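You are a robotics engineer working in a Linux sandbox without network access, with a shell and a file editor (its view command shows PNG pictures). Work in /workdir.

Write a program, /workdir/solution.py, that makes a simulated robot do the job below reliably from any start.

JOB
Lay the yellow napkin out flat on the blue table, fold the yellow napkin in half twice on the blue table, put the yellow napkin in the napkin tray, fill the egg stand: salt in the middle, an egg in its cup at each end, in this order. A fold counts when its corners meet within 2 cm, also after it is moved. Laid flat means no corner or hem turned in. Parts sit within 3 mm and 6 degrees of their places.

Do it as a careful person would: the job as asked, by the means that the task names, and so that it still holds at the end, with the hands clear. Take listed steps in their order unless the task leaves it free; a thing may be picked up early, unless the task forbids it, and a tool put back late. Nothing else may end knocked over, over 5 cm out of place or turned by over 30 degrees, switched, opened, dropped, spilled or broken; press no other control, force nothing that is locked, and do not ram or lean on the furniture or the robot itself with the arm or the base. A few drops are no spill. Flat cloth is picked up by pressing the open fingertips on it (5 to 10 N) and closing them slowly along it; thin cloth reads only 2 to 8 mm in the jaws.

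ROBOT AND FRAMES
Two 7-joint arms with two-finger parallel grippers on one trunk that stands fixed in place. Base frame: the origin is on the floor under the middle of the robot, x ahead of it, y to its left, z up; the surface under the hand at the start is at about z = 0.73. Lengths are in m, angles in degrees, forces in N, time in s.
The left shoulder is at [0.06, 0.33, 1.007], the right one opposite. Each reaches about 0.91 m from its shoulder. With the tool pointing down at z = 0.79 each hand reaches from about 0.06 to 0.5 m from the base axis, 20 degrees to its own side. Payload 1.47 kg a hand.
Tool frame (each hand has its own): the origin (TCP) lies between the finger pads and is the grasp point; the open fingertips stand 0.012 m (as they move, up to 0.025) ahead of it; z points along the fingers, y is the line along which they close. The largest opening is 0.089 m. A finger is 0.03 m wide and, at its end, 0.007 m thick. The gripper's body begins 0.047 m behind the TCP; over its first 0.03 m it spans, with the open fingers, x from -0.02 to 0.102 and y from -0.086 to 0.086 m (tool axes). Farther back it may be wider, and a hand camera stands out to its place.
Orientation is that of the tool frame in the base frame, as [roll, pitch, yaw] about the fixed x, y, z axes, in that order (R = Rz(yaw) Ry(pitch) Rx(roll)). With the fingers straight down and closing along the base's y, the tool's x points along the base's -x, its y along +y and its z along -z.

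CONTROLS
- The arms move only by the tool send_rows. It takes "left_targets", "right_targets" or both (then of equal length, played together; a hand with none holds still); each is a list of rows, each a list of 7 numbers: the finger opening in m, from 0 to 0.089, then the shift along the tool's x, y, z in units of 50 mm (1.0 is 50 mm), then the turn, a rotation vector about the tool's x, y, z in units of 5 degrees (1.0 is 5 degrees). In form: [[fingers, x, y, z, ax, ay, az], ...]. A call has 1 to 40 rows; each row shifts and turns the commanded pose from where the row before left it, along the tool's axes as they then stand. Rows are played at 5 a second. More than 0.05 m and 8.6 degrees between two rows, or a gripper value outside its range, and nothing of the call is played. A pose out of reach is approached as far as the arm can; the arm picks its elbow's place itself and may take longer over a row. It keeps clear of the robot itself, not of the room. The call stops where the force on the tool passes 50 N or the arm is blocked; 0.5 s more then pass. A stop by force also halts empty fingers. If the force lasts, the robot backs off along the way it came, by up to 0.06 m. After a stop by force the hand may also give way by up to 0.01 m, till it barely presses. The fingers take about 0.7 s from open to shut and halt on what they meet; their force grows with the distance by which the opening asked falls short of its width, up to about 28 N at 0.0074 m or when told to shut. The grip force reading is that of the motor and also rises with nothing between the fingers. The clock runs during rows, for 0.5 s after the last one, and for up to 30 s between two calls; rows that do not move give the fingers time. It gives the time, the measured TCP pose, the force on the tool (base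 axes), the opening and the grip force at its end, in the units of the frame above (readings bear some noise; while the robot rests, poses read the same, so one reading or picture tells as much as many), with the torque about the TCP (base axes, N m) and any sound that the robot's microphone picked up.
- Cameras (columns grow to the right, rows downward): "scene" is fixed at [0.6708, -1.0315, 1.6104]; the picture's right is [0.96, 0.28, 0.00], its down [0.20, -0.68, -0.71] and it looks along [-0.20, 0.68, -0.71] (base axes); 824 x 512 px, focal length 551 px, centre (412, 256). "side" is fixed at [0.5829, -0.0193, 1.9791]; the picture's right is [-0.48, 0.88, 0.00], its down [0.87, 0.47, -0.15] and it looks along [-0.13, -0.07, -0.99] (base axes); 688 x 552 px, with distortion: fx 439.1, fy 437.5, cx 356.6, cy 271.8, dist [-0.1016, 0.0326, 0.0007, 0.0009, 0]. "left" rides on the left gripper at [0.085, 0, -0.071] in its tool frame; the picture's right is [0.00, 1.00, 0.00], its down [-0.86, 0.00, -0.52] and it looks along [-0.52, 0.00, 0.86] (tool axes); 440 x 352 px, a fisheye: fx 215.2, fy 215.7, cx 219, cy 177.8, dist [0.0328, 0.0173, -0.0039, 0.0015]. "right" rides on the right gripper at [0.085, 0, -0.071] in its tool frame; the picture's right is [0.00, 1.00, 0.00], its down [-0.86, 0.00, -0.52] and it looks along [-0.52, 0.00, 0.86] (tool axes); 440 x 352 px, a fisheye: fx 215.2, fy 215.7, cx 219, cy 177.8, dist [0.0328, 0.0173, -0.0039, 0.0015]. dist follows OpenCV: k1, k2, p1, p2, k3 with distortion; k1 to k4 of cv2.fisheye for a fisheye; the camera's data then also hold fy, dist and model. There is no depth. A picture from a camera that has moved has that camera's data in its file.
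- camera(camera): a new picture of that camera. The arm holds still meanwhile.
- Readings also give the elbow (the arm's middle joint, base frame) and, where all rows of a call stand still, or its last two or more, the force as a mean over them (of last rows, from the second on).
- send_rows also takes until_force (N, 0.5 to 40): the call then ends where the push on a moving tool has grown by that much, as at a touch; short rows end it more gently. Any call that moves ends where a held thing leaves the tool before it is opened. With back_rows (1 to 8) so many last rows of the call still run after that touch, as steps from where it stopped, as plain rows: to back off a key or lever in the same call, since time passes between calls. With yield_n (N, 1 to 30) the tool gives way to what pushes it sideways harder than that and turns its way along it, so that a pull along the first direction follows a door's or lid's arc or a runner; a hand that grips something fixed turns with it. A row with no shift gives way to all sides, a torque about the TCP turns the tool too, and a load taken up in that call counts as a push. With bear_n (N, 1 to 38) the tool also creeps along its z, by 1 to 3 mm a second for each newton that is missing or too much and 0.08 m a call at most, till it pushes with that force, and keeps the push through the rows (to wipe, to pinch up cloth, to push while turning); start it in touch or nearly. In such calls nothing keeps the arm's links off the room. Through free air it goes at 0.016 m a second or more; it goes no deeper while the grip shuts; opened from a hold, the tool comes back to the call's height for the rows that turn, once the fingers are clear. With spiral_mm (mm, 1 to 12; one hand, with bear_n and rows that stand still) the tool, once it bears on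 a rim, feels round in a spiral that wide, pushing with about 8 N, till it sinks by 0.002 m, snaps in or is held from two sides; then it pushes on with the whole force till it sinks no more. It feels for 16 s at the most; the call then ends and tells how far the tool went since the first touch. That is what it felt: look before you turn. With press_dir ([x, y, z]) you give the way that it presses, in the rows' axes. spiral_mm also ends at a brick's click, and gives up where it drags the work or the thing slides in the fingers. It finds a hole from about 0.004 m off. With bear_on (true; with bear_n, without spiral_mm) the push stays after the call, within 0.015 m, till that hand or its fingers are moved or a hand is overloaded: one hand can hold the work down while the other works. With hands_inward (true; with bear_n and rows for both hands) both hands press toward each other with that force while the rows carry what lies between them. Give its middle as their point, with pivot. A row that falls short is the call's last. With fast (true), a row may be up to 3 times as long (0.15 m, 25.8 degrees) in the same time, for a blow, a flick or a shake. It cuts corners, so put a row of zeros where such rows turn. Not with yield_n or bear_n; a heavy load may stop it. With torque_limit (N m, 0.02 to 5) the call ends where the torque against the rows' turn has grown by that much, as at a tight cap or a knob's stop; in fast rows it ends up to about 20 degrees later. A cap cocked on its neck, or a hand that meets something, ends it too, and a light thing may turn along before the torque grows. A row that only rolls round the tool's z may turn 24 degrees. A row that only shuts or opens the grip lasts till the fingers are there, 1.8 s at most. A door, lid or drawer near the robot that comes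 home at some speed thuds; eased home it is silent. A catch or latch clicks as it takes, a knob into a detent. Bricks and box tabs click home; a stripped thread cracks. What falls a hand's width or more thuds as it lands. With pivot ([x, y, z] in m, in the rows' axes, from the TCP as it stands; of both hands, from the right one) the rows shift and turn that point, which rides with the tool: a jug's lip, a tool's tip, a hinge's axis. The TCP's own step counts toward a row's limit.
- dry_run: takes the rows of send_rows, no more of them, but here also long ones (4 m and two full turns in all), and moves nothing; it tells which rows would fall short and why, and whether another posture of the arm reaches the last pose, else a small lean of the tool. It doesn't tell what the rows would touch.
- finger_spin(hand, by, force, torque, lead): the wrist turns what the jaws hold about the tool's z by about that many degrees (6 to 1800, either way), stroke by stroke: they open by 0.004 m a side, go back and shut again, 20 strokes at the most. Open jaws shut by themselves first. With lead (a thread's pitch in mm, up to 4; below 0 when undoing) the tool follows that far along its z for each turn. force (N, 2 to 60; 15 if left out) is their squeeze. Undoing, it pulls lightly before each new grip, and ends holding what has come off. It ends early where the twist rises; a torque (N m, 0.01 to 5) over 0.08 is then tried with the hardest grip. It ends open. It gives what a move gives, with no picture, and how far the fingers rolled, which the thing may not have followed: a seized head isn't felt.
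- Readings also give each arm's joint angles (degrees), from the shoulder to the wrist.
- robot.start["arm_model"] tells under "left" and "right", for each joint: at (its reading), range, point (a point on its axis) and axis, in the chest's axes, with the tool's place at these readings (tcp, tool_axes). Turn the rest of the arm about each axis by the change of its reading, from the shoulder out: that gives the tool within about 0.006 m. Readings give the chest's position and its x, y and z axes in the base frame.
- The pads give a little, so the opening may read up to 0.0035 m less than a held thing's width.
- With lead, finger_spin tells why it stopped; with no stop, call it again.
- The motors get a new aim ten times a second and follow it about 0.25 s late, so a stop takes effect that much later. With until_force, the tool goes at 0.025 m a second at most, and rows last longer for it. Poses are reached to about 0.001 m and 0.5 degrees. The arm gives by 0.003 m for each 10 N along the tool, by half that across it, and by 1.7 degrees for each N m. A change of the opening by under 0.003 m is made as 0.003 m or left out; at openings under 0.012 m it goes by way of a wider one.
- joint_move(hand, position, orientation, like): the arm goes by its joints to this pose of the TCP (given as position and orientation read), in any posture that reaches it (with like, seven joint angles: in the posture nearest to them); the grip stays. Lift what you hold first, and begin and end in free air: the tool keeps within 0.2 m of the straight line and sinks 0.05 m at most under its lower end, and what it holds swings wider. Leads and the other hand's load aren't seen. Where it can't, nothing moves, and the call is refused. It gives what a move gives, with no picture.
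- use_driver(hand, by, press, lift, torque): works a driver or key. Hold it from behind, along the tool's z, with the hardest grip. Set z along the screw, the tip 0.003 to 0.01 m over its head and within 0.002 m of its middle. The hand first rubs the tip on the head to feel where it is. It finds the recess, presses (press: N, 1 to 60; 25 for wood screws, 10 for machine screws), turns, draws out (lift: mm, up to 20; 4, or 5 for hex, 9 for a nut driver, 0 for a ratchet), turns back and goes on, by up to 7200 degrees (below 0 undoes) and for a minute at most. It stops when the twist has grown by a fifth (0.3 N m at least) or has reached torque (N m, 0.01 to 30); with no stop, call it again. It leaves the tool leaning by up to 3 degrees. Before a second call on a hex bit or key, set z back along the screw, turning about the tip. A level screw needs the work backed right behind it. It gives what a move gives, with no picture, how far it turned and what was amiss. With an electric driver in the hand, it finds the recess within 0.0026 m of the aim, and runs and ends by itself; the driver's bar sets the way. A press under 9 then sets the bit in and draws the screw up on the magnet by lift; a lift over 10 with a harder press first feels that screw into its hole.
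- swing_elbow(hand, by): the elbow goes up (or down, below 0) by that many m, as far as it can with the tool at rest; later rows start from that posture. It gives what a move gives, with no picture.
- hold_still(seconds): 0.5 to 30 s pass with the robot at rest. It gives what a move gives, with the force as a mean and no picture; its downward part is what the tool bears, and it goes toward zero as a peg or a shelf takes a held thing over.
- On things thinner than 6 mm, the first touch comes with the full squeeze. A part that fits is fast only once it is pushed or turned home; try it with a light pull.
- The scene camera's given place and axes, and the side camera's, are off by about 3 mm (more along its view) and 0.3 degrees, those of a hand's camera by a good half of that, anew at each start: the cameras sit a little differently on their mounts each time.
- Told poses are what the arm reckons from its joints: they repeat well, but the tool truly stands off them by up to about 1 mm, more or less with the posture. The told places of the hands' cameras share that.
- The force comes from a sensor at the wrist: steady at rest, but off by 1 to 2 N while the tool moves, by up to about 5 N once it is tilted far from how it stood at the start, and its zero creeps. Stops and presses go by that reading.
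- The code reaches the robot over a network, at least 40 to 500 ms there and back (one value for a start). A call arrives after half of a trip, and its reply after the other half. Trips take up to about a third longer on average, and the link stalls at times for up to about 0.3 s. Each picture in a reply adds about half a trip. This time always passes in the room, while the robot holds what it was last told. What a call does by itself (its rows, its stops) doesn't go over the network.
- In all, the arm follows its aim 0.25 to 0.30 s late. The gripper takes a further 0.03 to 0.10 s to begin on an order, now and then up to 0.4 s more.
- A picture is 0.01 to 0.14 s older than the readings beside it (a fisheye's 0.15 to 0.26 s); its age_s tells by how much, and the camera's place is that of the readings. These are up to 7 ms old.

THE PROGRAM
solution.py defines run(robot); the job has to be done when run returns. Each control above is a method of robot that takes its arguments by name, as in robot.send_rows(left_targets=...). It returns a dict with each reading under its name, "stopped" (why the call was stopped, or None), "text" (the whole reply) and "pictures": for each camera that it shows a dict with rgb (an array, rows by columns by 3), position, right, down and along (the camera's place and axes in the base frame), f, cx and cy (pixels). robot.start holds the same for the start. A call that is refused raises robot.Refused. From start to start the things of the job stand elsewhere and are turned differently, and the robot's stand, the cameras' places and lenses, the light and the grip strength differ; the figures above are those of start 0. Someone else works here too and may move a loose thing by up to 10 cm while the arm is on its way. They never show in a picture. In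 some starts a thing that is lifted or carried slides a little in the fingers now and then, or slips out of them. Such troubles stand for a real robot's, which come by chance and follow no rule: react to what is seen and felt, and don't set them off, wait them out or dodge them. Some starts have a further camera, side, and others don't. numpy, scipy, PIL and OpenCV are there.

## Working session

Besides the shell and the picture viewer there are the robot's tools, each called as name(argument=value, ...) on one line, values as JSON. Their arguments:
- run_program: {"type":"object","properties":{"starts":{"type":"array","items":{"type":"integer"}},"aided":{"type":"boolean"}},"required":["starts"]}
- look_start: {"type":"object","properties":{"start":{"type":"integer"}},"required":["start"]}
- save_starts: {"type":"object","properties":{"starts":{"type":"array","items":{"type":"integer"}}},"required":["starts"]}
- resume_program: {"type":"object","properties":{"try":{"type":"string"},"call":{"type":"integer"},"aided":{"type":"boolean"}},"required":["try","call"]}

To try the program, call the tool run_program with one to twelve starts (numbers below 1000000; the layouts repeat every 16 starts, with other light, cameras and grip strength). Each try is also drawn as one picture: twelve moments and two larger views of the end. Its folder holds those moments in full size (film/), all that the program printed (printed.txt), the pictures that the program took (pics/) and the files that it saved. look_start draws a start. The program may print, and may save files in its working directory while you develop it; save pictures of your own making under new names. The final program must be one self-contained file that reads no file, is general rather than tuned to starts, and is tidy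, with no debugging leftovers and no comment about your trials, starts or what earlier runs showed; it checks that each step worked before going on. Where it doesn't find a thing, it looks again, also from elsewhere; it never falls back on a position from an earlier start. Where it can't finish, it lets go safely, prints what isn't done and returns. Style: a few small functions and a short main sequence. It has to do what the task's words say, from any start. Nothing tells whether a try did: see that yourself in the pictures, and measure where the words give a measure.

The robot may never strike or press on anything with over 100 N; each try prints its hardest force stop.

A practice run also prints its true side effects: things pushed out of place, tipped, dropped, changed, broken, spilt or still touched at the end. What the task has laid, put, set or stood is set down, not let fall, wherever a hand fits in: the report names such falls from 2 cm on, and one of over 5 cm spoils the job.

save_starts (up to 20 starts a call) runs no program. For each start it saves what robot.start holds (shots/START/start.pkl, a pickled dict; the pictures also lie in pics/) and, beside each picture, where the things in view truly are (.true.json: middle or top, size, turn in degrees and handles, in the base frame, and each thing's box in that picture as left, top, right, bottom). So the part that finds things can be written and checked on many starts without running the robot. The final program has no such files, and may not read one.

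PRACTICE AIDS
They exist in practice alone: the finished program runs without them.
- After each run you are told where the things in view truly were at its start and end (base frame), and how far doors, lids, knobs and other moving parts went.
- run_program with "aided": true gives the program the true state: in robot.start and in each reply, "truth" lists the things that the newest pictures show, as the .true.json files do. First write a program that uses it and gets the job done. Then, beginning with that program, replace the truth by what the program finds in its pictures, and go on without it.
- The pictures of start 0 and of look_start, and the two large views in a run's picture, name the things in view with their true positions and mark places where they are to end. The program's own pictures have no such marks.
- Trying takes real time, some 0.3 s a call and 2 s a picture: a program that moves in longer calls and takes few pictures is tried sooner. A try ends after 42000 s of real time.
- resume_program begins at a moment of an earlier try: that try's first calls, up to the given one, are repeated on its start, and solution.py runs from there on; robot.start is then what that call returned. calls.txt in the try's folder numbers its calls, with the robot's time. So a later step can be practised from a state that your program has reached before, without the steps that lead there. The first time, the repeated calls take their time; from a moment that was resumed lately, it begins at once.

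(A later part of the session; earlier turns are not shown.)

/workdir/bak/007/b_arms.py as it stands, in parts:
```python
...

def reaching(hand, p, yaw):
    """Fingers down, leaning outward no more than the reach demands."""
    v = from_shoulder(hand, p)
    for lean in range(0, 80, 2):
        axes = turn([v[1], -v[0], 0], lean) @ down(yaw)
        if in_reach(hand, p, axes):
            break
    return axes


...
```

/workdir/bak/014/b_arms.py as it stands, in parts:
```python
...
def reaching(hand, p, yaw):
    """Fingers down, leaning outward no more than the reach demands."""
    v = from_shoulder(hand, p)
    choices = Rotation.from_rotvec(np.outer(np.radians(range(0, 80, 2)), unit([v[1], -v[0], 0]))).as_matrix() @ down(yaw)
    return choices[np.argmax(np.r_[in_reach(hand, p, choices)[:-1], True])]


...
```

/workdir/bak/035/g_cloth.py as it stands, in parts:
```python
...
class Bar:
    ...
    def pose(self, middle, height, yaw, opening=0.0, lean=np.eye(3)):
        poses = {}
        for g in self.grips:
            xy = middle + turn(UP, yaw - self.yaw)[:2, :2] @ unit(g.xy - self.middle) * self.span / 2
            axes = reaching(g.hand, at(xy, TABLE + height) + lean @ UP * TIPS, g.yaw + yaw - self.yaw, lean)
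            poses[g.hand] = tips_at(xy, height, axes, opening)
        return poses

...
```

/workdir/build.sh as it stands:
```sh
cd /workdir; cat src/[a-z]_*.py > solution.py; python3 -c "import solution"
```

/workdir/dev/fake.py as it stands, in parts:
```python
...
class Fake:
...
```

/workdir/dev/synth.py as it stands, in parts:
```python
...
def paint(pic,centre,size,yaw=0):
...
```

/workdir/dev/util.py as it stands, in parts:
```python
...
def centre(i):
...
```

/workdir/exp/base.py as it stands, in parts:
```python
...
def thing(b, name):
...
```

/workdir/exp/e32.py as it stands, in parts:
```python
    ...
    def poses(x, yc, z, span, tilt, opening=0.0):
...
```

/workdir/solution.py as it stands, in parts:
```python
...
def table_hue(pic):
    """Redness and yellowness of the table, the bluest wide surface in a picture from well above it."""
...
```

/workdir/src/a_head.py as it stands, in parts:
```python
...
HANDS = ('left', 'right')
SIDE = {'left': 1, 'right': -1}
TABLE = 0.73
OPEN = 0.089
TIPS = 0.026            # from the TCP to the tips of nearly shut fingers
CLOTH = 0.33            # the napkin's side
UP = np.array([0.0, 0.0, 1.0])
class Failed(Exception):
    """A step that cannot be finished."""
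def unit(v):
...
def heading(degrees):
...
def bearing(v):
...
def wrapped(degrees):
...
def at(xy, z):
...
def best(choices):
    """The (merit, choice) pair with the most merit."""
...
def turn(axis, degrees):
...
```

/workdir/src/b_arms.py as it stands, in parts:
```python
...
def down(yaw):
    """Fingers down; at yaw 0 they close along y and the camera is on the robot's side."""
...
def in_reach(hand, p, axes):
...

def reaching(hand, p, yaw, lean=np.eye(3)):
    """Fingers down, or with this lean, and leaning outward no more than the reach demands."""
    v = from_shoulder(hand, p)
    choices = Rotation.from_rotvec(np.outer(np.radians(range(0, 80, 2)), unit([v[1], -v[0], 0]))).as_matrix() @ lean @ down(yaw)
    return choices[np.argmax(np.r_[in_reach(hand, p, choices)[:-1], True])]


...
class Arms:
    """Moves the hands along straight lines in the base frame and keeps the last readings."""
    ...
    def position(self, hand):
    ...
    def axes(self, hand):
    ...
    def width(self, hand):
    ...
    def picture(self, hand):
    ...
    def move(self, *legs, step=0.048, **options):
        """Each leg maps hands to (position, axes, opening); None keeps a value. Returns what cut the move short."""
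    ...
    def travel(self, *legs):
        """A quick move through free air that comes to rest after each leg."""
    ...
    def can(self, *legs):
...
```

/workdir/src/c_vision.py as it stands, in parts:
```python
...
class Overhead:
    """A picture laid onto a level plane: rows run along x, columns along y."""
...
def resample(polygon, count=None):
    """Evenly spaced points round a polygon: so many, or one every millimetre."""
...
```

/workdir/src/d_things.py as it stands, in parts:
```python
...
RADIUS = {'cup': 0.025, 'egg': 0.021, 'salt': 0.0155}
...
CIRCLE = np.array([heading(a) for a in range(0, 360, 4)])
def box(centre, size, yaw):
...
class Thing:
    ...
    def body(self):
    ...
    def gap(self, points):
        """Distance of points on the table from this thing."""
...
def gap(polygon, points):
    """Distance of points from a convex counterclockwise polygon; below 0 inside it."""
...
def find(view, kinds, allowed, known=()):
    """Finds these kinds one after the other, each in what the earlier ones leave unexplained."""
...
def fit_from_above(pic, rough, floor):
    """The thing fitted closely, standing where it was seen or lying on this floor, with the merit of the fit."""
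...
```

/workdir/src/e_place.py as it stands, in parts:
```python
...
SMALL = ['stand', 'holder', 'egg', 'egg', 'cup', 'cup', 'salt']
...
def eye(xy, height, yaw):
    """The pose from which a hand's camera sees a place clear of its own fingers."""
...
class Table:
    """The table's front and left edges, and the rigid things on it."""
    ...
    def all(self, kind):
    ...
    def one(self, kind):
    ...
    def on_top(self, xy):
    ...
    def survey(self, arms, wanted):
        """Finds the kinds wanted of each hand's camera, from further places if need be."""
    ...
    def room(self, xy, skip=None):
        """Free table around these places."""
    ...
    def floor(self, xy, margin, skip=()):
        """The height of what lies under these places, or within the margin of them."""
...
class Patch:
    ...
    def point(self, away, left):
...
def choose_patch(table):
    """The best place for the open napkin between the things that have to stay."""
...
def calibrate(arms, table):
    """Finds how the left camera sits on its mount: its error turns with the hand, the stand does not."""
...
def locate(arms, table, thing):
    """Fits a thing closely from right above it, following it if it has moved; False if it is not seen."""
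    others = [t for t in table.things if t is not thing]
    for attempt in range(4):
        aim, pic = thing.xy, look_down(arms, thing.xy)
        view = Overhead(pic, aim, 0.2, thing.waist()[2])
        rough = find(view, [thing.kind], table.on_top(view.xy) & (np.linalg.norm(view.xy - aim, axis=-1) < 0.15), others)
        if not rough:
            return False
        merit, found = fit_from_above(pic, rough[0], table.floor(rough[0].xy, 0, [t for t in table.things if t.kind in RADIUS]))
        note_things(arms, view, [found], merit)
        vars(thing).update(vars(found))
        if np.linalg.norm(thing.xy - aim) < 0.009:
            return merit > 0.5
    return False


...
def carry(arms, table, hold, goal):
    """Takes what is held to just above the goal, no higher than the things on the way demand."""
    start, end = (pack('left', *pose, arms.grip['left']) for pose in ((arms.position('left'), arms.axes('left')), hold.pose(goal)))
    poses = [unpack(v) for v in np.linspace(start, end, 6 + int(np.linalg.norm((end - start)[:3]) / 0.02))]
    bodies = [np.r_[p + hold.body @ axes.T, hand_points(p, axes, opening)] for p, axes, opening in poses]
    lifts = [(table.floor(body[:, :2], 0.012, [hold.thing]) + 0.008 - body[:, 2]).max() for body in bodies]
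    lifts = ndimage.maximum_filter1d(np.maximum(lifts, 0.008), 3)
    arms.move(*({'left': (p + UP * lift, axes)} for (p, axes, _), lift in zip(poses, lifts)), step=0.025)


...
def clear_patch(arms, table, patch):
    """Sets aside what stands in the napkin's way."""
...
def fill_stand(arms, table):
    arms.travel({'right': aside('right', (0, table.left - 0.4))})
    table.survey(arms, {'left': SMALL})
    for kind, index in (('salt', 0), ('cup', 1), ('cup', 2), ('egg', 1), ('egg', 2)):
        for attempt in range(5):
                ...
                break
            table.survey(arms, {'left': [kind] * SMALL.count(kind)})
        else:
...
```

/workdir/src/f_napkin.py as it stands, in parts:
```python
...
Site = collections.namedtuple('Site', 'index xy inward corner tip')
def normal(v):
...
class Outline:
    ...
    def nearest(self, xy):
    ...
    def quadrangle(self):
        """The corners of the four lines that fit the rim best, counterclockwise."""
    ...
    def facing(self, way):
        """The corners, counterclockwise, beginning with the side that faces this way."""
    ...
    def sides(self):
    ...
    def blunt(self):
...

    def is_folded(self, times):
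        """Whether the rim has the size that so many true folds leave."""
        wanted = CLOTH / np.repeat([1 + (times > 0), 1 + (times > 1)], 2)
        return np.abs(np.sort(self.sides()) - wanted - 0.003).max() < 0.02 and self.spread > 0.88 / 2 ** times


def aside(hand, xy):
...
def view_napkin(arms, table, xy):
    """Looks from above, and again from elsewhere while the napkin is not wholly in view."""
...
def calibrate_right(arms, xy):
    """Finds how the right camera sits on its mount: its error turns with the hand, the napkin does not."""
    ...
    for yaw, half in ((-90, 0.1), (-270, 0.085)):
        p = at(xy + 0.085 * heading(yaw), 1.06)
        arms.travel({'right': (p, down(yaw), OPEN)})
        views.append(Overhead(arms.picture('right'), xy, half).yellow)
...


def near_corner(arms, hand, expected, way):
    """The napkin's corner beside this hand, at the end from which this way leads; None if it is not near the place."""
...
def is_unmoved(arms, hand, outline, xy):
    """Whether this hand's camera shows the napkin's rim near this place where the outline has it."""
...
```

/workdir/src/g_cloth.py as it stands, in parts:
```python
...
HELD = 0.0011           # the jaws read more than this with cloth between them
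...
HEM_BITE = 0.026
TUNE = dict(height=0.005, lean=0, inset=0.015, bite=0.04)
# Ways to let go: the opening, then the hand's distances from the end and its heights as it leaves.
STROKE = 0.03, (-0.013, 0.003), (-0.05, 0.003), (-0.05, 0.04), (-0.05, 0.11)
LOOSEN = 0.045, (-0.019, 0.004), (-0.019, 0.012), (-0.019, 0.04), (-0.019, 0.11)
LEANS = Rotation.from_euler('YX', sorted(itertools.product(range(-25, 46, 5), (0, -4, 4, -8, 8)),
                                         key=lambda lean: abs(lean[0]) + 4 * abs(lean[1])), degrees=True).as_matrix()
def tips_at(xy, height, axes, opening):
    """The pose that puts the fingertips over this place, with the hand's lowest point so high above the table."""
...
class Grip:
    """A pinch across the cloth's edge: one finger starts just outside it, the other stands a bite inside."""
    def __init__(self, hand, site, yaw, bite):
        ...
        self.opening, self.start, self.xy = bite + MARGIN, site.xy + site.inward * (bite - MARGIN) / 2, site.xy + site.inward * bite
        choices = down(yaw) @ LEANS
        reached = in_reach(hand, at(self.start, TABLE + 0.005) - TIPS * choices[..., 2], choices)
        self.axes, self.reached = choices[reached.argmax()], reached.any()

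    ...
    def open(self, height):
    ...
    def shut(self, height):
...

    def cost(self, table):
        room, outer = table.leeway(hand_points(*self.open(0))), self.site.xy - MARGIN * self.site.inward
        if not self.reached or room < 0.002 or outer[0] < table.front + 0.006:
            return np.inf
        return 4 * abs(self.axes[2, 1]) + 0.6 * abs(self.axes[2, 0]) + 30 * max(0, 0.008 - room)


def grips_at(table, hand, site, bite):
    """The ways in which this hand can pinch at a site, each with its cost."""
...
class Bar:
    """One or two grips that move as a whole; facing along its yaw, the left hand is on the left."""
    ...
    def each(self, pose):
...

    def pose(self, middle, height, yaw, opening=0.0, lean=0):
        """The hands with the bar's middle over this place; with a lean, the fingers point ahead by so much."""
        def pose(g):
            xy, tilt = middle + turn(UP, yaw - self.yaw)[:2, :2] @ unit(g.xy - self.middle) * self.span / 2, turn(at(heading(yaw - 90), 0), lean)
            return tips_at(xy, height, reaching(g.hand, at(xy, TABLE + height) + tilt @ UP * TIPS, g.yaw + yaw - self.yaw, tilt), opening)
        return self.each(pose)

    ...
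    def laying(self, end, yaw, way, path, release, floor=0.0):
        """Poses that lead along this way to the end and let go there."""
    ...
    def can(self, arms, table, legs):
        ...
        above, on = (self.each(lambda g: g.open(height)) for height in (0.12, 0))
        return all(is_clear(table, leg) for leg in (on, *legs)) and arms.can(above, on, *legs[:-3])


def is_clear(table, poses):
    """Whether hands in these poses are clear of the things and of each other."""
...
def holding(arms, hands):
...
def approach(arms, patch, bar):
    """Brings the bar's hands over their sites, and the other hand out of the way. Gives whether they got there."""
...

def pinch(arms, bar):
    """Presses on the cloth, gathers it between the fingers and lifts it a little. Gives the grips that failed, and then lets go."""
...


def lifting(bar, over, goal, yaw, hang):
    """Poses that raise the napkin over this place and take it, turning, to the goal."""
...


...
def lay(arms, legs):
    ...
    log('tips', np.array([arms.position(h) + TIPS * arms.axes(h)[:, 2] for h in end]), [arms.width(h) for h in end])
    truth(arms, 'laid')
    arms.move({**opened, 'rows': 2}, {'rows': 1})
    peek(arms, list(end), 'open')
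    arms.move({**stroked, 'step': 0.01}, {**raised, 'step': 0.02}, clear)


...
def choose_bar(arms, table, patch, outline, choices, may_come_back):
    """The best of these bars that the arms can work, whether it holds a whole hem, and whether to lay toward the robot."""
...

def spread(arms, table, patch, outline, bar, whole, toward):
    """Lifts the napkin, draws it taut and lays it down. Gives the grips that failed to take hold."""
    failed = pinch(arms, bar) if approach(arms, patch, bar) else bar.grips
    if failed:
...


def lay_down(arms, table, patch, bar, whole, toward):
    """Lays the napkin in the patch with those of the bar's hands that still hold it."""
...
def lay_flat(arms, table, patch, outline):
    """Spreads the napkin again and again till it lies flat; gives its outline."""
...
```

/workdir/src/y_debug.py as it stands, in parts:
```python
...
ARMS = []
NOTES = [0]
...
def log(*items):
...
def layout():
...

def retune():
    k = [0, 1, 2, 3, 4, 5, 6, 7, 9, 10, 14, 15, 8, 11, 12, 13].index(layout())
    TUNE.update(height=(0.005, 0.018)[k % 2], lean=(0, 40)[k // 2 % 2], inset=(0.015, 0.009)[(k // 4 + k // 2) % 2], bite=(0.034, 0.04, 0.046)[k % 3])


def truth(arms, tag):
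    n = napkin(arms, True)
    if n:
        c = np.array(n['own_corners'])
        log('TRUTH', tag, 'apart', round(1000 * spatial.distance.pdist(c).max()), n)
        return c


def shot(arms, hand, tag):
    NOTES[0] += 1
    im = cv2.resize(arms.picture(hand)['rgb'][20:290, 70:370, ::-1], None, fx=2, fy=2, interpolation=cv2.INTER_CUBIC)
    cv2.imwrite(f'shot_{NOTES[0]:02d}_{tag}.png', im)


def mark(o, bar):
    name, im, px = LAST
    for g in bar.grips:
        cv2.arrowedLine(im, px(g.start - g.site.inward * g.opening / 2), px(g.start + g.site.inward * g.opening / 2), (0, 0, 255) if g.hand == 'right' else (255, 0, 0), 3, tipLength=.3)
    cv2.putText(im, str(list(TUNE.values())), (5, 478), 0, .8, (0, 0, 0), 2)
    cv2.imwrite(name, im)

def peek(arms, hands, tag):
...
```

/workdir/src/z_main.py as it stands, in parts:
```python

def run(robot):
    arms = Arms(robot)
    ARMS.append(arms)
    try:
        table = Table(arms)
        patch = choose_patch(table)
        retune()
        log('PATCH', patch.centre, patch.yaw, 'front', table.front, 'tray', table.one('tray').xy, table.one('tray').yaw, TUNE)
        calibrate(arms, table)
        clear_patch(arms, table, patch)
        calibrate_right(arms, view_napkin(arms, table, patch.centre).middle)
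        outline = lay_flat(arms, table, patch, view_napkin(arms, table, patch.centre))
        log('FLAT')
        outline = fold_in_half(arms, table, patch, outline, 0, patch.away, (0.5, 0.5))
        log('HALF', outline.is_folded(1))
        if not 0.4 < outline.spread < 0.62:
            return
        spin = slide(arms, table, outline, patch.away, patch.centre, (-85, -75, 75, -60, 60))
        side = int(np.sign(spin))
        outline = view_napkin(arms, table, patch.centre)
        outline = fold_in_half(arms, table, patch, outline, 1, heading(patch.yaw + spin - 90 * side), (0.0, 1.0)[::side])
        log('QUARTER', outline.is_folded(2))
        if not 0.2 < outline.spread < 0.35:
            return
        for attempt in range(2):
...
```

View /workdir/v/m.jpg

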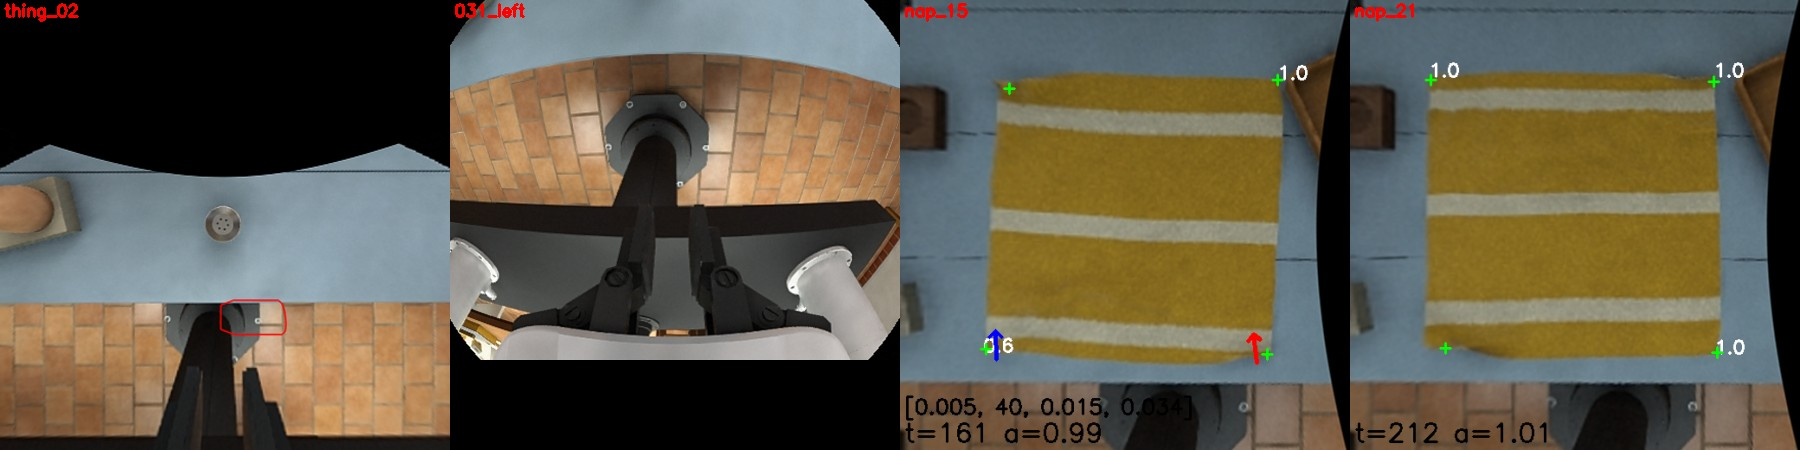

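```bash
cd /workdir && python3 - <<'EOF'
import re
def sub(path, old, new):
    s=open(path).read(); assert s.count(old)==1,(path,old[:60],s.count(old)); open(path,'w').write(s.replace(old,new))
E='src/e_place.py'
sub(E,'''        rough = find(view, [thing.kind], table.on_top(view.xy) & (np.linalg.norm(view.xy - aim, axis=-1) < 0.15), others)
        if not rough:
            return False
        merit, found = fit_from_above(pic, rough[0], table.floor(rough[0].xy, 0, [t for t in table.things if t.kind in RADIUS]))
''','''        guesses = [thing] + find(view, [thing.kind], table.on_top(view.xy) & (np.linalg.norm(view.xy - aim, axis=-1) < 0.15), others)
        merit, found = best(fit_from_above(pic, guess, table.floor(guess.xy, 0, loose)) for guess in guesses)
''')
sub(E,'''    others = [t for t in table.things if t is not thing]
    for attempt in range(4):''','''    others, loose = [t for t in table.things if t is not thing], [t for t in table.things if t.kind in RADIUS]
    for attempt in range(4):''')
sub(E,'''    lifts = [(table.floor(body[:, :2], 0.012, [hold.thing]) + 0.008 - body[:, 2]).max() for body in bodies]
''','''    lifts = [(table.floor(body[:, :2], 0.012, [hold.thing]) + 0.017 - body[:, 2]).max() for body in bodies]
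''')
sub(E,"table.survey(arms, {'left': [kind] * SMALL.count(kind)})","table.survey(arms, {'left': ['stand'] + [kind] * SMALL.count(kind)})")

F='src/f_napkin.py'
sub(F,'''        p = at(xy + 0.085 * heading(yaw), 1.06)
''','''        p = at(np.clip(xy, (0.4, -0.4), (0.52, -0.1)) + 0.085 * heading(yaw), 1.06)
''')
sub(F,'''    def is_folded(self, times):
        """Whether the rim has the size that so many true folds leave."""
        wanted = CLOTH / np.repeat([1 + (times > 0), 1 + (times > 1)], 2)
        return np.abs(np.sort(self.sides()) - wanted - 0.003).max() < 0.02 and self.spread > 0.88 / 2 ** times
''','''    def misfit(self, folds):
        """How far the rim is from the rectangle that so many true folds leave."""
        excess = np.sort(self.sides()) - CLOTH / np.repeat([1 + (folds > 0), 1 + (folds > 1)], 2) - 0.003
        return max(excess.max(), -0.6 * excess.min(), self.blunt().max(), 0.1 * (0.97 - self.spread * 2 ** folds))
''')

G='src/g_cloth.py'
sub(G,"TUNE = dict(height=0.005, lean=0, inset=0.015, bite=0.04)\n","")
sub(G,'''        choices = down(yaw) @ LEANS
        reached = in_reach(hand, at(self.start, TABLE + 0.005) - TIPS * choices[..., 2], choices)
''','''        self.beyond, choices = self.xy + 0.3 * self.opening * site.inward, down(yaw) @ LEANS
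        reached = np.all([in_reach(hand, at(xy, TABLE) - TIPS * choices[..., 2], choices) for xy in (self.start, self.beyond)], 0)
''')
sub(G,'''    def cost(self, table):
''','''    def lifted(self):
        return self.pose(self.beyond, 0.025, 0.0)

    def cost(self, table):
''')
sub(G,"return 4 * abs(self.axes[2, 1]) + 0.6 * abs(self.axes[2, 0]) + 30 * max(0, 0.008 - room)","return 4 * abs(self.axes[2, 1]) + 0.6 * abs(self.axes[2, 0]) + 60 * max(0, 0.009 - room)")
sub(G,"arms.can(above, on, *legs[:-3])","arms.can(above, on, self.each(Grip.lifted), *legs[:-3])")
sub(G,"def pose(self, middle, height, yaw, opening=0.0, lean=0):\n        \"\"\"The hands with the bar's middle over this place; with a lean, the fingers point ahead by so much.\"\"\"","def pose(self, middle, height, yaw, opening=0.0):\n        \"\"\"The hands with the bar's middle over this place.\"\"\"")
sub(G,'''            xy, tilt = middle + turn(UP, yaw - self.yaw)[:2, :2] @ unit(g.xy - self.middle) * self.span / 2, turn(at(heading(yaw - 90), 0), lean)
            return tips_at(xy, height, reaching(g.hand, at(xy, TABLE + height) + tilt @ UP * TIPS, g.yaw + yaw - self.yaw, tilt), opening)
''','''            xy = middle + turn(UP, yaw - self.yaw)[:2, :2] @ unit(g.xy - self.middle) * self.span / 2
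            return tips_at(xy, height, reaching(g.hand, at(xy, TABLE + TIPS + height), g.yaw + yaw - self.yaw), opening)
''')
s=open(G).read()
a,b=s.index('def pinch('),s.index('def lifting(')
s=s[:a]+'''def bear_down(arms, poses, force):
    """Lowers the hands to poses on the table and presses; False, with the hands raised, if they meet something on the way."""
    def lifted(height):
        return {h: (p + UP * height, *rest) for h, (p, *rest) in poses.items()}
    if not arms.move(lifted(0.03)):
        arms.move(lifted(0.004), step=0.005, until_force=8)
    if max(np.linalg.norm(arms.position(h) - pose[0]) for h, pose in poses.items()) > 0.013:
        log('BLOCKED', [arms.position(h) - pose[0] for h, pose in poses.items()])
        arms.move(lifted(0.12))
        return False
    return not arms.move({'rows': 5, **{h: () for h in poses}}, bear_n=force) or bool(arms.move(lifted(0.12))) and False


def pinch(arms, bar, force=10, widest=None):
    """Presses on the cloth, gathers it between the fingers and lifts it a little. Gives the grips that failed, and then lets go."""
    if not bear_down(arms, bar.each(lambda g: g.open(0)), force):
        return bar.grips
    closing = bar.each(lambda g: (arms.position(g.hand) + at(g.xy - g.start, 0), None, 0.0))
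    arms.move({'rows': round(bar.grips[0].opening / 0.005), **closing}, bear_n=force)
    widths = np.array([arms.width(h) for h in bar.hands])
    arms.move(bar.each(lambda g: g.lifted()[:1]), step=0.012)
    log('pinch', [(g.hand[0], np.round(g.xy, 3).tolist(), round(g.yaw), np.round(g.axes[2, :2], 2).tolist()) for g in bar.grips], widths, np.array([arms.width(h) for h in bar.hands]))
    failed = [g for g in bar.grips if not HELD < arms.width(g.hand) < (widest or {}).get(g.hand, 0.02)]
    if failed:
        arms.move(bar.each(lambda g: g.shut(0.012)[:2]), step=0.015)
        arms.move({**bar.each(lambda g: g.open(0.012)), 'rows': 4}, {**bar.each(lambda g: g.open(0.04)), 'step': 0.02}, bar.each(lambda g: g.open(0.12)))
    return failed


'''+s[b:]
s=s.replace("    return not arms.move({'rows': 5, **{h: () for h in poses}}, bear_n=force) or bool(arms.move(lifted(0.12))) and False\n","    arms.move({'rows': 5, **{h: () for h in poses}}, bear_n=force)\n    return True\n")
s=s.replace("    truth(arms, 'laid')\n","").replace("    peek(arms, list(end), 'open')\n","")
s=s.replace('''def spread(arms, table, patch, outline, bar, whole, toward):
    """Lifts the napkin, draws it taut and lays it down. Gives the grips that failed to take hold."""
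    failed = pinch(arms, bar) if''','''def spread(arms, table, patch, outline, bar, whole=False, toward=False, force=10):
    """Lifts the napkin, draws it taut and lays it down. Gives the grips that failed to take hold."""
    failed = pinch(arms, bar, force) if''')
open(G,'w').write(s)
B='src/b_arms.py'
sub(B,'''def reaching(hand, p, yaw, lean=np.eye(3)):
    """Fingers down, or with this lean, and leaning outward no more than the reach demands."""''','''def reaching(hand, p, yaw):
    """Fingers down, and leaning outward no more than the reach demands."""''')
sub(B,".as_matrix() @ lean @ down(yaw)",".as_matrix() @ down(yaw)")
EOF
cat > src/h_fold.py <<'EOF'


# ---------------------------------------------------------------- sliding, folding and stowing

# How a fold is held: from the left and right corners to the fingers, the bite, and how far the held end then reaches.
Hem = collections.namedtuple('Hem', 'insets bite reach')
HEMS = [Hem((0.018, 0.018), HEM_BITE, 0.019), Hem((0.022, 0.016), 0.05, 0.032)]
QUARTER = (CLOTH / 2 + 0.005,) * 2
TOW_BITE = 0.04
TRAIL = 0.135           # from the towing fingers to the part of the napkin that drags


def swept(corners, goal, spin, bow=np.zeros(2)):
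    """The places that these points pass as their middle goes to the goal, bowing aside, and they turn about it."""
    middle = corners.mean(0)
    return np.array([middle + share * (goal - middle) + np.sin(np.pi * share) * bow + (corners - middle) @ turn(UP, share * spin)[:2, :2].T
                     for share in np.linspace(0, 1, 7)])


def room_along(table, stages):
    return table.room(np.concatenate([resample(stage, 60) for stage in stages])).min()


def push(arms, table, spots, yaws, opening, floor=0.0):
    """Presses on the napkin and takes it along, each hand through its spots and yaws; False if the arms cannot."""
    def pose(stage, height):
        return {h: tips_at(xy[stage], height, reaching(h, at(xy[stage], TABLE + TIPS + height), yaws[h][stage]), opening) for h, xy in spots.items()}
    path = [pose(stage, floor) for stage in range(7)]
    if not (all(is_clear(table, leg) for leg in path) and arms.can(pose(0, 0.12), *path[::2])):
        return False
    if not arms.travel(pose(0, 0.12)) and bear_down(arms, path[0], 4):
        sunk = {h: UP * (arms.position(h)[2] - path[0][h][0][2]) for h in spots}
        arms.move(*({h: (p + sunk[h], axes) for h, (p, axes, _) in leg.items()} for leg in path[1:]), step=0.015, bear_n=4)
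        arms.move({'step': 0.015, **{h: (arms.position(h) + UP * 0.03,) for h in spots}}, {h: (arms.position(h) + UP * 0.11,) for h in spots})
    truth(arms, 'slid')
    return True


def slide(arms, table, outline, way, centre, spins):
    """Brings the napkin to this centre with both hands and turns it by one of the spins; gives that spin."""
    corners = outline.facing(-way)
    shift = (centre - corners.mean(0)) @ way
    for spin in spins:
        goal = centre + (max(0, table.front + 0.02 - swept(corners, centre, spin)[-1, :, 0].min()), 0)
        routes = [swept(corners, goal, spin, bow) for bow in sorted(np.mgrid[-0.09:0.04:0.03, -0.04:0.05:0.02].reshape(2, -1).T, key=np.linalg.norm)]
        stages = max(routes, key=lambda route: min(0.012, room_along(table, route), route[..., 0].min() - table.front))
        depths = (0.6, 0.4) if spin < -30 else (0.7 if shift > 0 else 0.2,) * 2
        spots = {h: np.array([(1 - depth) * side, (1 - depth) * (1 - side), depth * (1 - side), depth * side]) @ stages
                 for h, depth, side in zip(HANDS, depths, (0.88, 0.12))}
        log('SLIDE', spin, goal - corners.mean(0))
        if push(arms, table, spots, {h: 180 * SIDE[h] + spin * np.linspace(-0.5, 0.5, 7) for h in HANDS}, 0.012):
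            return spin
    raise Failed('there is no room to slide the napkin')


def choose_lane(table, patch, width):
    """The point on the table's front edge and the yaw from which a strip of this width has the most room."""
    def merit(lane):
        y, yaw = lane
        strip = box((table.front, y) + 0.12 * heading(yaw), (0.24, width), yaw)
        return min(0.025, table.room(resample(strip, 80)).min()) - 0.05 * abs(y - patch.centre[1]) - 0.0003 * abs(yaw)
    y, yaw = max(itertools.product(patch.centre[1] + np.linspace(-0.05, 0.05, 21), range(-12, 13, 4)), key=merit)
    return np.array([table.front, y]), yaw


def end_bar(table, corners, hem):
    """The bar, with the cameras outward, that holds the side between these two corners, the left one first."""
    along = unit(corners[1] - corners[0])
    sites = [Site(0, xy + SIDE[h] * inset * along, normal(along), 1.0, 1.0) for h, xy, inset in zip(HANDS, corners, hem.insets)]
    grips = [grip for h, site in zip(HANDS, sites) for _, grip in grips_at(table, h, site, hem.bite) if abs(grip.yaw) > 200]
    return Bar(grips) if len(grips) == 2 else None


def doubling(bar, edge, yaw, out):
    """Where the free end comes to lie, and the poses that hang it over the table's edge, drag it there and turn back."""
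    hang, way, skew = CLOTH - bar.grips[0].bite, heading(yaw), bar.span / 2 * abs(np.sin(np.radians(yaw)))
    end, start = edge + (0.035 + skew) * way, edge - (out + skew) * way
    forth = [bar.pose(start, hang + 0.01, yaw), bar.pose(start, 0.18 if out > 0 else hang, yaw), bar.pose(end + 0.02 * way, 0.15 if out > 0 else hang - 0.04, yaw)]
    return end, forth + [bar.pose(end + ahead * way, height, yaw) for ahead, height in ((hang - 0.07, 0.13), (0.165, 0.125), (0.12, 0.1), (0.08, 0.065))]


def plan_fold(arms, table, outline, corners, lane, hem):
    """The bar, its hold and the distance in front of the table with which the arms can make a fold; None if they cannot."""
    edge, way = lane[0], heading(lane[1])
    for more, out in itertools.product((0, 0.007), (0.04, 0.02, -0.02)):
        hold = hem._replace(insets=np.add(hem.insets, more))
        bar = end_bar(table, corners, hold)
        if bar:
            end, legs = doubling(bar, *lane, out)
            if bar.can(arms, table, lifting(bar, outline.middle, *lane, CLOTH - hem.bite) + legs + bar.laying(end + 0.015 * way, lane[1], -way, (), LOOSEN)):
                return bar, hold, out


def near_corners(arms, expected, way):
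    """Both near corners, each seen by the hand beside it; one that is not seen is placed by the other."""
    seen = [near_corner(arms, h, xy, way) for h, xy in zip(HANDS, expected)]
    log('corners', *seen, 'expected', np.array(expected))
    shifts = [xy - place for xy, place in zip(seen, expected) if xy is not None]
    return expected + np.array(shifts) if shifts else None


def fold(arms, table, patch, outline, way, folds):
    """Hangs the napkin from the side that this way leads from, lays its lower half down and the upper half back on it.

    A second fold is aimed at the left corners, where the layers are open. Gives False if the hands cannot get at that side.
    """
    corners = outline.facing(-way)[:2]
    edge, yaw = lane = choose_lane(table, patch, np.linalg.norm(corners[1] - corners[0]))
    plan = plan_fold(arms, table, outline, corners, lane, HEMS[folds])
    if not plan or not approach(arms, patch, plan[0]):
        return False
    bar, hem, out = plan
    seen = near_corners(arms, corners, heading(bar.yaw))
    if seen is None or np.abs(seen - corners).max() > 0.03:
        return True
    bar = end_bar(table, seen, hem) or bar
    mark(outline, bar)
    log('FOLD', hem, 'out', out, 'lane', edge, yaw, 'span', bar.span)
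    truth(arms, 'before')
    if pinch(arms, bar, widest={'left': 0.007} if folds else None):
        return True
    peek(arms, bar.hands, 'lift')
    end, legs = doubling(bar, edge, yaw, out)
    arms.move(*lifting(bar, outline.middle, edge, yaw, CLOTH - hem.bite)[:-1], legs[0], step=0.04)
    truth(arms, 'hung')
    if len(holding(arms, HANDS)) == 2:
        arms.move(*legs, {'rows': 2}, step=0.035)
    if len(holding(arms, HANDS)) == 2:
        lay_back(arms, bar, hem, end, yaw, (1, 0) if folds else (0.5, 0.5))
    else:
        lay_down(arms, table, patch, bar, False, False)
    return True


def lay_back(arms, bar, hem, end, yaw, weights):
    """Looks for the corners of the lower half and lets the held ones down on them, the left and right by these weights."""
    offsets = (bar.span / 2 + hem.insets) * (1, -1)
    expected = end + np.outer(offsets, heading(yaw + 90))
    lower = near_corners(arms, expected, heading(yaw))
    for h in HANDS:
        shot(arms, h, 'look' + h)
    truth(arms, 'look')
    lower = expected if lower is None else lower
    yaw = bearing(lower[0] - lower[1]) - 90
    middle = weights @ (lower - np.outer(offsets, heading(yaw + 90))) + hem.reach * heading(yaw)
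    log('aim', middle, yaw)
    lay(arms, bar.laying(middle, yaw, -heading(yaw), ((0.02, 0.017),), LOOSEN, 0.013))
    truth(arms, 'released')


def fold_in_half(arms, table, patch, outline, way, folds):
    """Adds a fold to so many, sliding the napkin within reach if need be; gives its outline then."""
    for attempt in range(4):
        if not fold(arms, table, patch, outline, way, folds):
            a, b, c, d = outline.facing(-way)
            skew = wrapped(bearing(a + d - b - c) - 90 - patch.yaw)
            way = heading(bearing(way) + slide(arms, table, outline, way, patch.point(0.01, 0), [-skew, 0]))
        outline = view_napkin(arms, table, patch.centre)
        if outline.misfit(folds) > 0.03:
            break
    return outline


def fold_twice(arms, table, patch, outline):
    """Folds the flat napkin toward the robot, turns its crease to the right and folds it again; gives its outline then."""
    outline = fold_in_half(arms, table, patch, outline, patch.away, 0)
    log('HALF', outline.misfit(1), outline.sides(), outline.blunt())
    if outline.misfit(1) > 0.015:
        return outline
    way = heading(90 + slide(arms, table, outline, patch.away, patch.centre, (-85, -75, -60)))
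    return fold_in_half(arms, table, patch, view_napkin(arms, table, patch.centre), way, 1)


def shake_out(arms, table, patch, outline):
    """Opens a badly folded napkin by lifting its top layer alone, which a light pinch inside the near left corner takes."""
    for attempt in range(3):
        corner = outline.nearest(outline.middle + (-0.3, 0.3))
        inside = corner + 0.04 * unit(outline.middle - corner)
        sites = [Site(0, inside - 0.015 * way, way, 0.0, 0.0) for way in CIRCLE[::15]]
        choices = [(-cost, Bar([grip], patch.yaw), False) for site in sites for cost, grip in grips_at(table, 'left', site, 0.026)]
        spread(arms, table, patch, outline, *choose_bar(arms, table, patch, outline, choices, False), force=4)
        outline = view_napkin(arms, table, patch.centre)
        log('UNFOLD', outline.misfit(1), outline.misfit(2))
        if min(outline.misfit(1), outline.misfit(2)) > 0.035:
            break
    return outline


def fold_napkin(arms, table, patch):
    """Lays the napkin flat and folds it twice, anew if the folds are not true; gives its outline."""
    outline = view_napkin(arms, table, patch.centre)
    for slack in SLACKS:
        outline = lay_flat(arms, table, patch, outline)
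        log('FLAT')
        outline = fold_twice(arms, table, patch, outline)
        log('QUARTER', outline.misfit(2), outline.sides(), outline.blunt())
        inspect(arms, outline)
        if outline.misfit(2) < slack:
            return outline
        if min(outline.misfit(1), outline.misfit(2)) < 0.035 and slack < SLACKS[-1]:
            outline = shake_out(arms, table, patch, outline)
    raise Failed('the napkin is not folded neatly')


SLACKS = (0.0115, 0.03)


def nudge(arms, table, outline, yaw, goal, spin, floor=0.0):
    """Slides and turns the folded napkin, whose closed corner points along this yaw, with the right hand alone."""
    middle = outline.quadrangle().mean(0)
    spots = swept(middle + np.outer((-0.015, 0.015), heading(yaw)), goal, spin)[:, 0]
    yaws = (yaw + spin / 2 + 90) % 180 - 270 + spin * np.linspace(-0.5, 0.5, 7)
    log('NUDGE', goal - middle, spin)
    return push(arms, table, {'right': spots}, {'right': yaws}, 0.055, floor)


def closed_corner(outline, yaw):
    """The folded napkin's corner that points about along this yaw, and the yaw of its diagonal."""
    corners = outline.quadrangle()
    corner = corners[np.argmax(corners @ heading(yaw))]
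    return corner, yaw + wrapped(bearing(corner - corners.mean(0)) - yaw)


def entries(tray):
    """The yaws at which the napkin may be towed into the tray, each with its cost."""
    return [(wrapped(tray.yaw + 45 + 90 * k) + askew, abs(askew) * 2) for k in range(4) for askew in (0, -6, 6, -12, 12)]


def line_up(arms, table, outline, yaw):
    """Slides the folded napkin to where a nearly straight tow leads into the tray; gives its yaw there."""
    tray, middle, choices = table.one('tray'), outline.quadrangle().mean(0), []
    for (entry, cost), bend, distance in itertools.product(entries(tray), range(-40, 41, 10), (0.3, 0.33, 0.36)):
        goal, spin = tray.xy - distance * heading(entry + bend * 0.6), wrapped(entry + bend - yaw)
        cost += abs(bend) + 0.1 * abs(spin) + 50 * np.linalg.norm(goal - middle) + 200 * max(0, goal[0] - 0.62)
        choices.append((cost, goal, spin))
    for cost, goal, spin in sorted(choices, key=lambda choice: choice[0])[:300]:
        stages = swept(box(middle, QUARTER, yaw + 45), goal, spin)
        if room_along(table, stages[1:]) > 0.005 and stages[-1, :, 0].min() > table.front + 0.01 and table.room(goal + 0.12 * heading(yaw + spin)) > 0.025:
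            if nudge(arms, table, outline, yaw, goal, spin):
                return yaw + spin
    return yaw


def towing(start, yaw, end, entry):
    """The fingers' places and the napkin's yaws as it is towed on a smooth curve from the start to the end."""
    t, a, b = np.linspace(0, 1, 21)[:, None], start - TRAIL * heading(yaw), end - TRAIL * heading(entry)
    third = np.linalg.norm(b - a) / 3
    trail = (1 - t) ** 3 * a + 3 * t * (1 - t) * ((1 - t) * (a + third * heading(yaw)) + t * (b - third * heading(entry))) + t ** 3 * b
    yaws = yaw + wrapped(bearing(np.gradient(trail, axis=0, edge_order=2).T) - yaw)
    return trail + TRAIL * heading(yaws).T, yaws


def tow(arms, table, patch, outline, yaw):
    """Raises the folded napkin by the corner from which all its layers hang and tows it over the tray's rim; gives its yaw then."""
    (corner, yaw), tray = closed_corner(outline, yaw), table.one('tray')
    site, choices = Site(0, outline.nearest(corner), -heading(yaw), 1.0, 1.0), []
    for entry, cost in entries(tray):
        path, yaws = towing(site.xy + TOW_BITE * site.inward, yaw, tray.xy + (0.126 - TOW_BITE) * heading(entry), entry)
        choices += [(cost + np.abs(np.diff(yaws)).sum(), path, yaws, Bar([grip], yaw)) for _, grip in grips_at(table, 'right', site, TOW_BITE)]
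    for cost, path, yaws, bar in sorted(choices, key=lambda choice: choice[0])[:16]:
        gone = np.r_[0, np.cumsum(np.linalg.norm(np.diff(path, axis=0), axis=1))]
        heights = np.minimum(0.09, np.minimum(0.03 + 1.5 * gone, 0.013 + 0.9 * (gone[-1] - gone)))
        legs = [bar.pose(*stage) for stage in zip(path[1:-1], heights[1:], yaws[1:])] + bar.laying(path[-1], yaws[-1], heading(yaws[-1]), (), LOOSEN, 0.008)
        if all(map(bar.can_turn, yaws, path)) and bar.can(arms, table, legs[:-5:2] + legs[-5:]):
            mark(outline, bar)
            log('STOW', 'tray', tray.xy, tray.yaw, 'cost', cost, 'yaws', yaws[0], yaws[-1], 'final', wrapped(yaws[-1] - tray.yaw) % 90)
            if not (approach(arms, patch, bar) and is_unmoved(arms, 'right', outline, bar.middle)) or pinch(arms, bar):
                return yaw
            truth(arms, 'lifted')
            arms.move(*legs[:-6], step=0.025)
            lay(arms, legs[-6:])
            truth(arms, 'stowed')
            return yaws[-1]
    raise Failed('there is no room to tow the napkin into the tray')


def stow(arms, table, patch, outline):
    """Puts the folded napkin in the tray and sees that it lies within the rim."""
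    yaw, lined_up = -45, False
    for attempt in range(7):
        table.survey(arms, {'right': ['tray']})
        tray, yaw = table.one('tray'), closed_corner(outline, yaw)[1]
        out = tray.gap(outline.rim).max()
        log('IN TRAY', out, 'yaw', yaw, (yaw - tray.yaw) % 90, outline.middle - tray.xy)
        if out < -0.009:
            return
        if out < 0.05:
            nudge(arms, table, outline, yaw, tray.xy, 45 - (yaw - tray.yaw) % 90, 0.006)
        elif lined_up or tray.gap(outline.rim).min() < 0:
            yaw = tow(arms, table, patch, outline, yaw)
        else:
            yaw, lined_up = line_up(arms, table, outline, yaw), True
        outline = view_napkin(arms, table, arms.position('right')[:2])
    raise Failed('the napkin is not in the tray')
EOF
python3 - <<'EOF'
s=open('/workdir/src/y_debug.py').read()
a,b=s.index('def retune'),s.index('def truth')
s=s[:a]+'''def retune():
    if layout() % 2:
        HEMS[1] = Hem((0.022, 0.016), 0.029, 0.021)


def inspect(arms, o):
    if not 0.2 < o.spread < 0.35:
        return
    corner = o.facing(-heading(0))[0]
    p = at(corner + 0.085 * heading(180), 0.81)
    arms.travel({'left': (at(p, 0.95), down(180), OPEN), 'right': aside('right', o.middle)}, {'left': (p, down(180), OPEN)})
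    NOTES[0] += 1
    pic = arms.picture('left')
    view = Overhead(pic, corner + (0.02, -0.02), 0.06, TABLE + 0.005, 0.00025)
    im = np.ascontiguousarray(cv2.remap(pic['rgb'], view.uv, None, cv2.INTER_CUBIC)[::-1, ::-1, ::-1])
    c = truth(arms, 'close')
    for q in c:
        q = (view.lens + (q - view.lens) * (view.z - view.lens[2]) / (q[2] - view.lens[2]))[:2]
        cv2.circle(im, tuple(int(round(x)) for x in (np.array(im.shape[1::-1]) - 1 - (q - view.origin)[::-1] / view.cell)), 3, (0, 255, 0), -1)
    cv2.putText(im, str(round(1000 * spatial.distance.pdist(c).max())), (5, 470), 0, 1, (0, 0, 0), 2)
    cv2.imwrite(f'close_{NOTES[0]:02d}.png', im)
    arms.travel({'left': (at(p, 0.95),)})


'''+s[b:]
s=s.replace("    cv2.putText(im, str(list(TUNE.values())), (5, 478), 0, .8, (0, 0, 0), 2)\n","")
open('/workdir/src/y_debug.py','w').write(s)
open('/workdir/src/z_main.py','w').write('''

def run(robot):
    arms = Arms(robot)
    ARMS.append(arms)
    try:
        table = Table(arms)
        patch = choose_patch(table)
        retune()
        log('PATCH', patch.centre, patch.yaw, 'front', table.front, 'tray', table.one('tray').xy, table.one('tray').yaw, HEMS[1])
        calibrate(arms, table)
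        clear_patch(arms, table, patch)
        calibrate_right(arms, view_napkin(arms, table, patch.centre).middle)
        table.survey(arms, {'right': ['tray']})
        stow(arms, table, patch, fold_napkin(arms, table, patch))
        truth(arms, 'in')
        if arms.state['time'] < 400:
            fill_stand(arms, table)
            truth(arms, 'end')
    except Exception:
        import traceback
        log(*traceback.format_exc().split('\\n')[-6:])
''')
EOF
sh build.sh
```

```text
(no output)
```

```bash
cd /workdir && python3 - <<'EOF'
def sub(path, old, new):
    s=open(path).read(); assert s.count(old)==1,(path,old[:60],s.count(old)); open(path,'w').write(s.replace(old,new))
H='src/h_fold.py'
sub(H,'''    if not (all(is_clear(table, leg) for leg in path) and arms.can(pose(0, 0.12), *path[::2])):
        return False
    if not arms.travel(pose(0, 0.12)) and bear_down(arms, path[0], 4):
        sunk = {h: UP * (arms.position(h)[2] - path[0][h][0][2]) for h in spots}
        arms.move(*({h: (p + sunk[h], axes) for h, (p, axes, _) in leg.items()} for leg in path[1:]), step=0.015, bear_n=4)
        arms.move({'step': 0.015, **{h: (arms.position(h) + UP * 0.03,) for h in spots}}, {h: (arms.position(h) + UP * 0.11,) for h in spots})
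''','''    if not all(is_clear(table, leg) for leg in path) or not arms.can(pose(0, 0.12), *path[::2]):
        return False
    if arms.travel(pose(0, 0.12)) or not bear_down(arms, path[0], 4):
        return False
    sunk = {h: UP * (arms.position(h)[2] - path[0][h][0][2]) for h in spots}
    arms.move(*({h: (p + sunk[h], axes) for h, (p, axes, _) in leg.items()} for leg in path[1:]), step=0.015, bear_n=4)
    arms.move({'step': 0.015, **{h: (arms.position(h) + UP * 0.03,) for h in spots}}, {h: (arms.position(h) + UP * 0.11,) for h in spots})
''')
sub(H,'''    for cost, goal, spin in sorted(choices, key=lambda choice: choice[0])[:300]:
        stages = swept(box(middle, QUARTER, yaw + 45), goal, spin)
        if room_along(table, stages[1:]) > 0.005 and stages[-1, :, 0].min() > table.front + 0.01 and table.room(goal + 0.12 * heading(yaw + spin)) > 0.025:
            if nudge(arms, table, outline, yaw, goal, spin):
                return yaw + spin
    return yaw
''','''
    def has_room(choice):
        _, goal, spin = choice
        stages = swept(box(middle, QUARTER, yaw + 45), goal, spin)
        return stages[-1, :, 0].min() > table.front + 0.01 and table.room(goal + 0.12 * heading(yaw + spin)) > 0.025 and room_along(table, stages[1:]) > 0.005
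    for cost, goal, spin in itertools.islice(filter(has_room, sorted(choices, key=lambda choice: choice[0])), 8):
        log('LINE', cost, goal)
        if nudge(arms, table, outline, yaw, goal, spin):
            return yaw + spin
    return yaw
''')
sub(H,"        if out < -0.009:\n","        if out < (-0.009 if attempt < 4 else 0):\n")
sub('src/y_debug.py',"    arms.travel({'left': (at(p, 0.95),)})\n","    arms.travel({'left': (at(p, 0.95),)}, {'left': aside('left', o.middle)})\n")
EOF
sh build.sh
cat > dev/t_flow.py <<'EOF'
"""napkin flow offline on painted rectangles, for layouts given as args"""
import sys,os,time,glob,traceback
sys.path[:0]=['/workdir','/workdir/dev']
os.makedirs('/tmp/fk',exist_ok=True); os.chdir('/tmp/fk')
import numpy as np,cv2
from fake import Fake
from util import load
from synth import paint
import solution as S, t_room
S.peek=S.shot=S.truth=S.mark=S.note=S.inspect=lambda *a:0
S.calibrate=S.clear_patch=S.fill_stand=lambda *a:0
lay,slide,fold,tow,nudge,doubling,nc,spread=S.lay,S.slide,S.fold,S.tow,S.nudge,S.doubling,S.near_corners,S.spread
if os.environ.get('REDO'): S.SLACKS=(-1,.03)
for i in map(int,sys.argv[1:]):
    os.system('rm -f /tmp/fk/*'); S.ARMS.clear()
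    robot=Fake(i,[]); tab=t_room.table(i); patch=S.choose_patch(tab)
    tab.things=[t for t in tab.things if t.kind in S.BLOCKS or S.gap(patch.corners,t.xy)>.06]; tab.survey=lambda *a:0
    N=dict(c=patch.centre.copy(),size=[.31,.33],yaw=patch.yaw,mode='')
    def picture(self,hand):
        base=dict(robot.start['pictures'][hand]); A=self.axes(hand)
        base.update(position=self.position(hand)+A@[.085,0,-.071],right=A@[0,1,0],down=A@[-.856,0,-.517],along=A@[-.517,0,.856],rgb=np.full((352,440,3),(125,160,195),np.uint8))
        base['hue']=S.table_hue(base); p=paint(base,N['c'],N['size'],N['yaw']); self.state['pictures']={hand:p}; return p
    S.Arms.picture=picture
    def mylay(arms,legs):
        lay(arms,legs)
        if N['mode']=='': N.update(size=[.33,.33],c=patch.centre.copy(),yaw=patch.yaw)
        if N['mode']=='stow': N.update(c=tab.one('tray').xy+(.03,0),yaw=tab.one('tray').yaw+8)
    def myslide(arms,table,o,way,centre,spins):
        s=slide(arms,table,o,way,centre,spins); N.update(c=centre.copy(),yaw=N['yaw']+s)
        N['c'][0]+=max(0,table.front+.02-S.box(N['c'],N['size'],N['yaw'])[:,0].min()); return s
    def mynudge(arms,table,o,yaw,goal,spin,*a):
        ok=nudge(arms,table,o,yaw,goal,spin,*a)
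        if ok: N.update(c=goal.copy(),yaw=N['yaw']+spin)
        return ok
    def mydoubling(bar,edge,yaw,out):
        end,legs=doubling(bar,edge,yaw,out); N['next']=dict(c=end+.0825*S.heading(yaw),size=[.165,.33 if bar.span>.2 else .165],yaw=yaw); return end,legs
    def mync(arms,e,w):
        if arms.width('left')<.01: N.update(N['next'])
        return nc(arms,e,w)
    S.fold=lambda *a:(N.update(mode='fold'),fold(*a))[1]
    S.tow=lambda *a:(N.update(mode='stow'),tow(*a))[1]
    S.spread=lambda *a,**k:(N.update(mode=''),spread(*a,**k))[1]
    S.lay,S.slide,S.nudge,S.doubling,S.near_corners=mylay,myslide,mynudge,mydoubling,mync
    T=S.Table; S.Table=lambda arms:tab
    t=time.time(); S.run(robot); S.Table=T
    print('== layout',i,round(time.time()-t,1),'s',flush=True)
    os.system("grep -E '%s' log.txt | cut -c1-%d"%(os.environ.get('G','BAR|FOLD|SLIDE|STOW|File|HALF|QUARTER|TRAY|NUDGE|LINE|BLOCKED'),int(os.environ.get('W',200))))
EOF
REDO=1 python3 dev/t_flow.py 0
```

```text
== layout 0 2.9 s
  10.6 BAR 6.441 whole toward 0 0.299 [1.0, 1.0] facing 1.000 {1: 8, 2: 23}
  36.0 FOLD Hem(insets=array([0.018, 0.018]), bite=0.026, reach=0.019) out 0.040 lane [0.27, -0.19] 0 span 0.294
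  58.0 HALF 0.002 [0.3314, 0.1652, 0.3297, 0.1658] [0.0018, 0.0013, 0.0018, 0.0014]
  58.0 SLIDE -85 [0.0746, -0.0003]
  75.2 FOLD Hem(insets=array([0.022, 0.016]), bite=0.05, reach=0.032) out 0.040 lane [0.27, -0.19] 0 span 0.126
  98.0 QUARTER 0.002 [0.1651, 0.1651, 0.165, 0.1656] [0.0016, 0.0017, 0.0016, 0.0017]
  98.0 BAR -0.000   0 0.000 [0.0] facing 1.000 {1: 7, 2: 24}
 126.0 UNFOLD 0.163 0.163
 127.8 FOLD Hem(insets=array([0.018, 0.018]), bite=0.026, reach=0.019) out 0.040 lane [0.27, -0.19] 0 span 0.294
 149.8 HALF 0.002 [0.3314, 0.1652, 0.3297, 0.1658] [0.0018, 0.0013, 0.0018, 0.0014]
 149.8 SLIDE -85 [0.0746, -0.0003]
 167.0 FOLD Hem(insets=array([0.022, 0.016]), bite=0.05, reach=0.032) out 0.040 lane [0.27, -0.19] 0 span 0.126
 189.8 QUARTER 0.002 [0.1651, 0.1651, 0.165, 0.1656] [0.0016, 0.0017, 0.0016, 0.0017]
 189.8 IN TRAY 0.317 yaw -44.917 39.083 [-0.0428, 0.3463]
 189.8 LINE 25.246 [0.6377, -0.2795]
 189.8 NUDGE [0.2504, -0.09] -84.083
 204.4 IN TRAY 0.272 yaw -129.066 44.934 [0.2075, 0.2568]
 204.4 STOW tray [0.43, -0.536] -84.000 cost 0.066 yaws -129.065 -129.000 final 45.000
 226.4 IN TRAY -0.000 yaw -120.971 53.029 [0.0298, 0.0003]
 226.4 NUDGE [-0.0298, -0.0003] -8.029
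 239.2 IN TRAY -0.039 yaw -128.994 45.006 [-0.0003, 0.0003]
```

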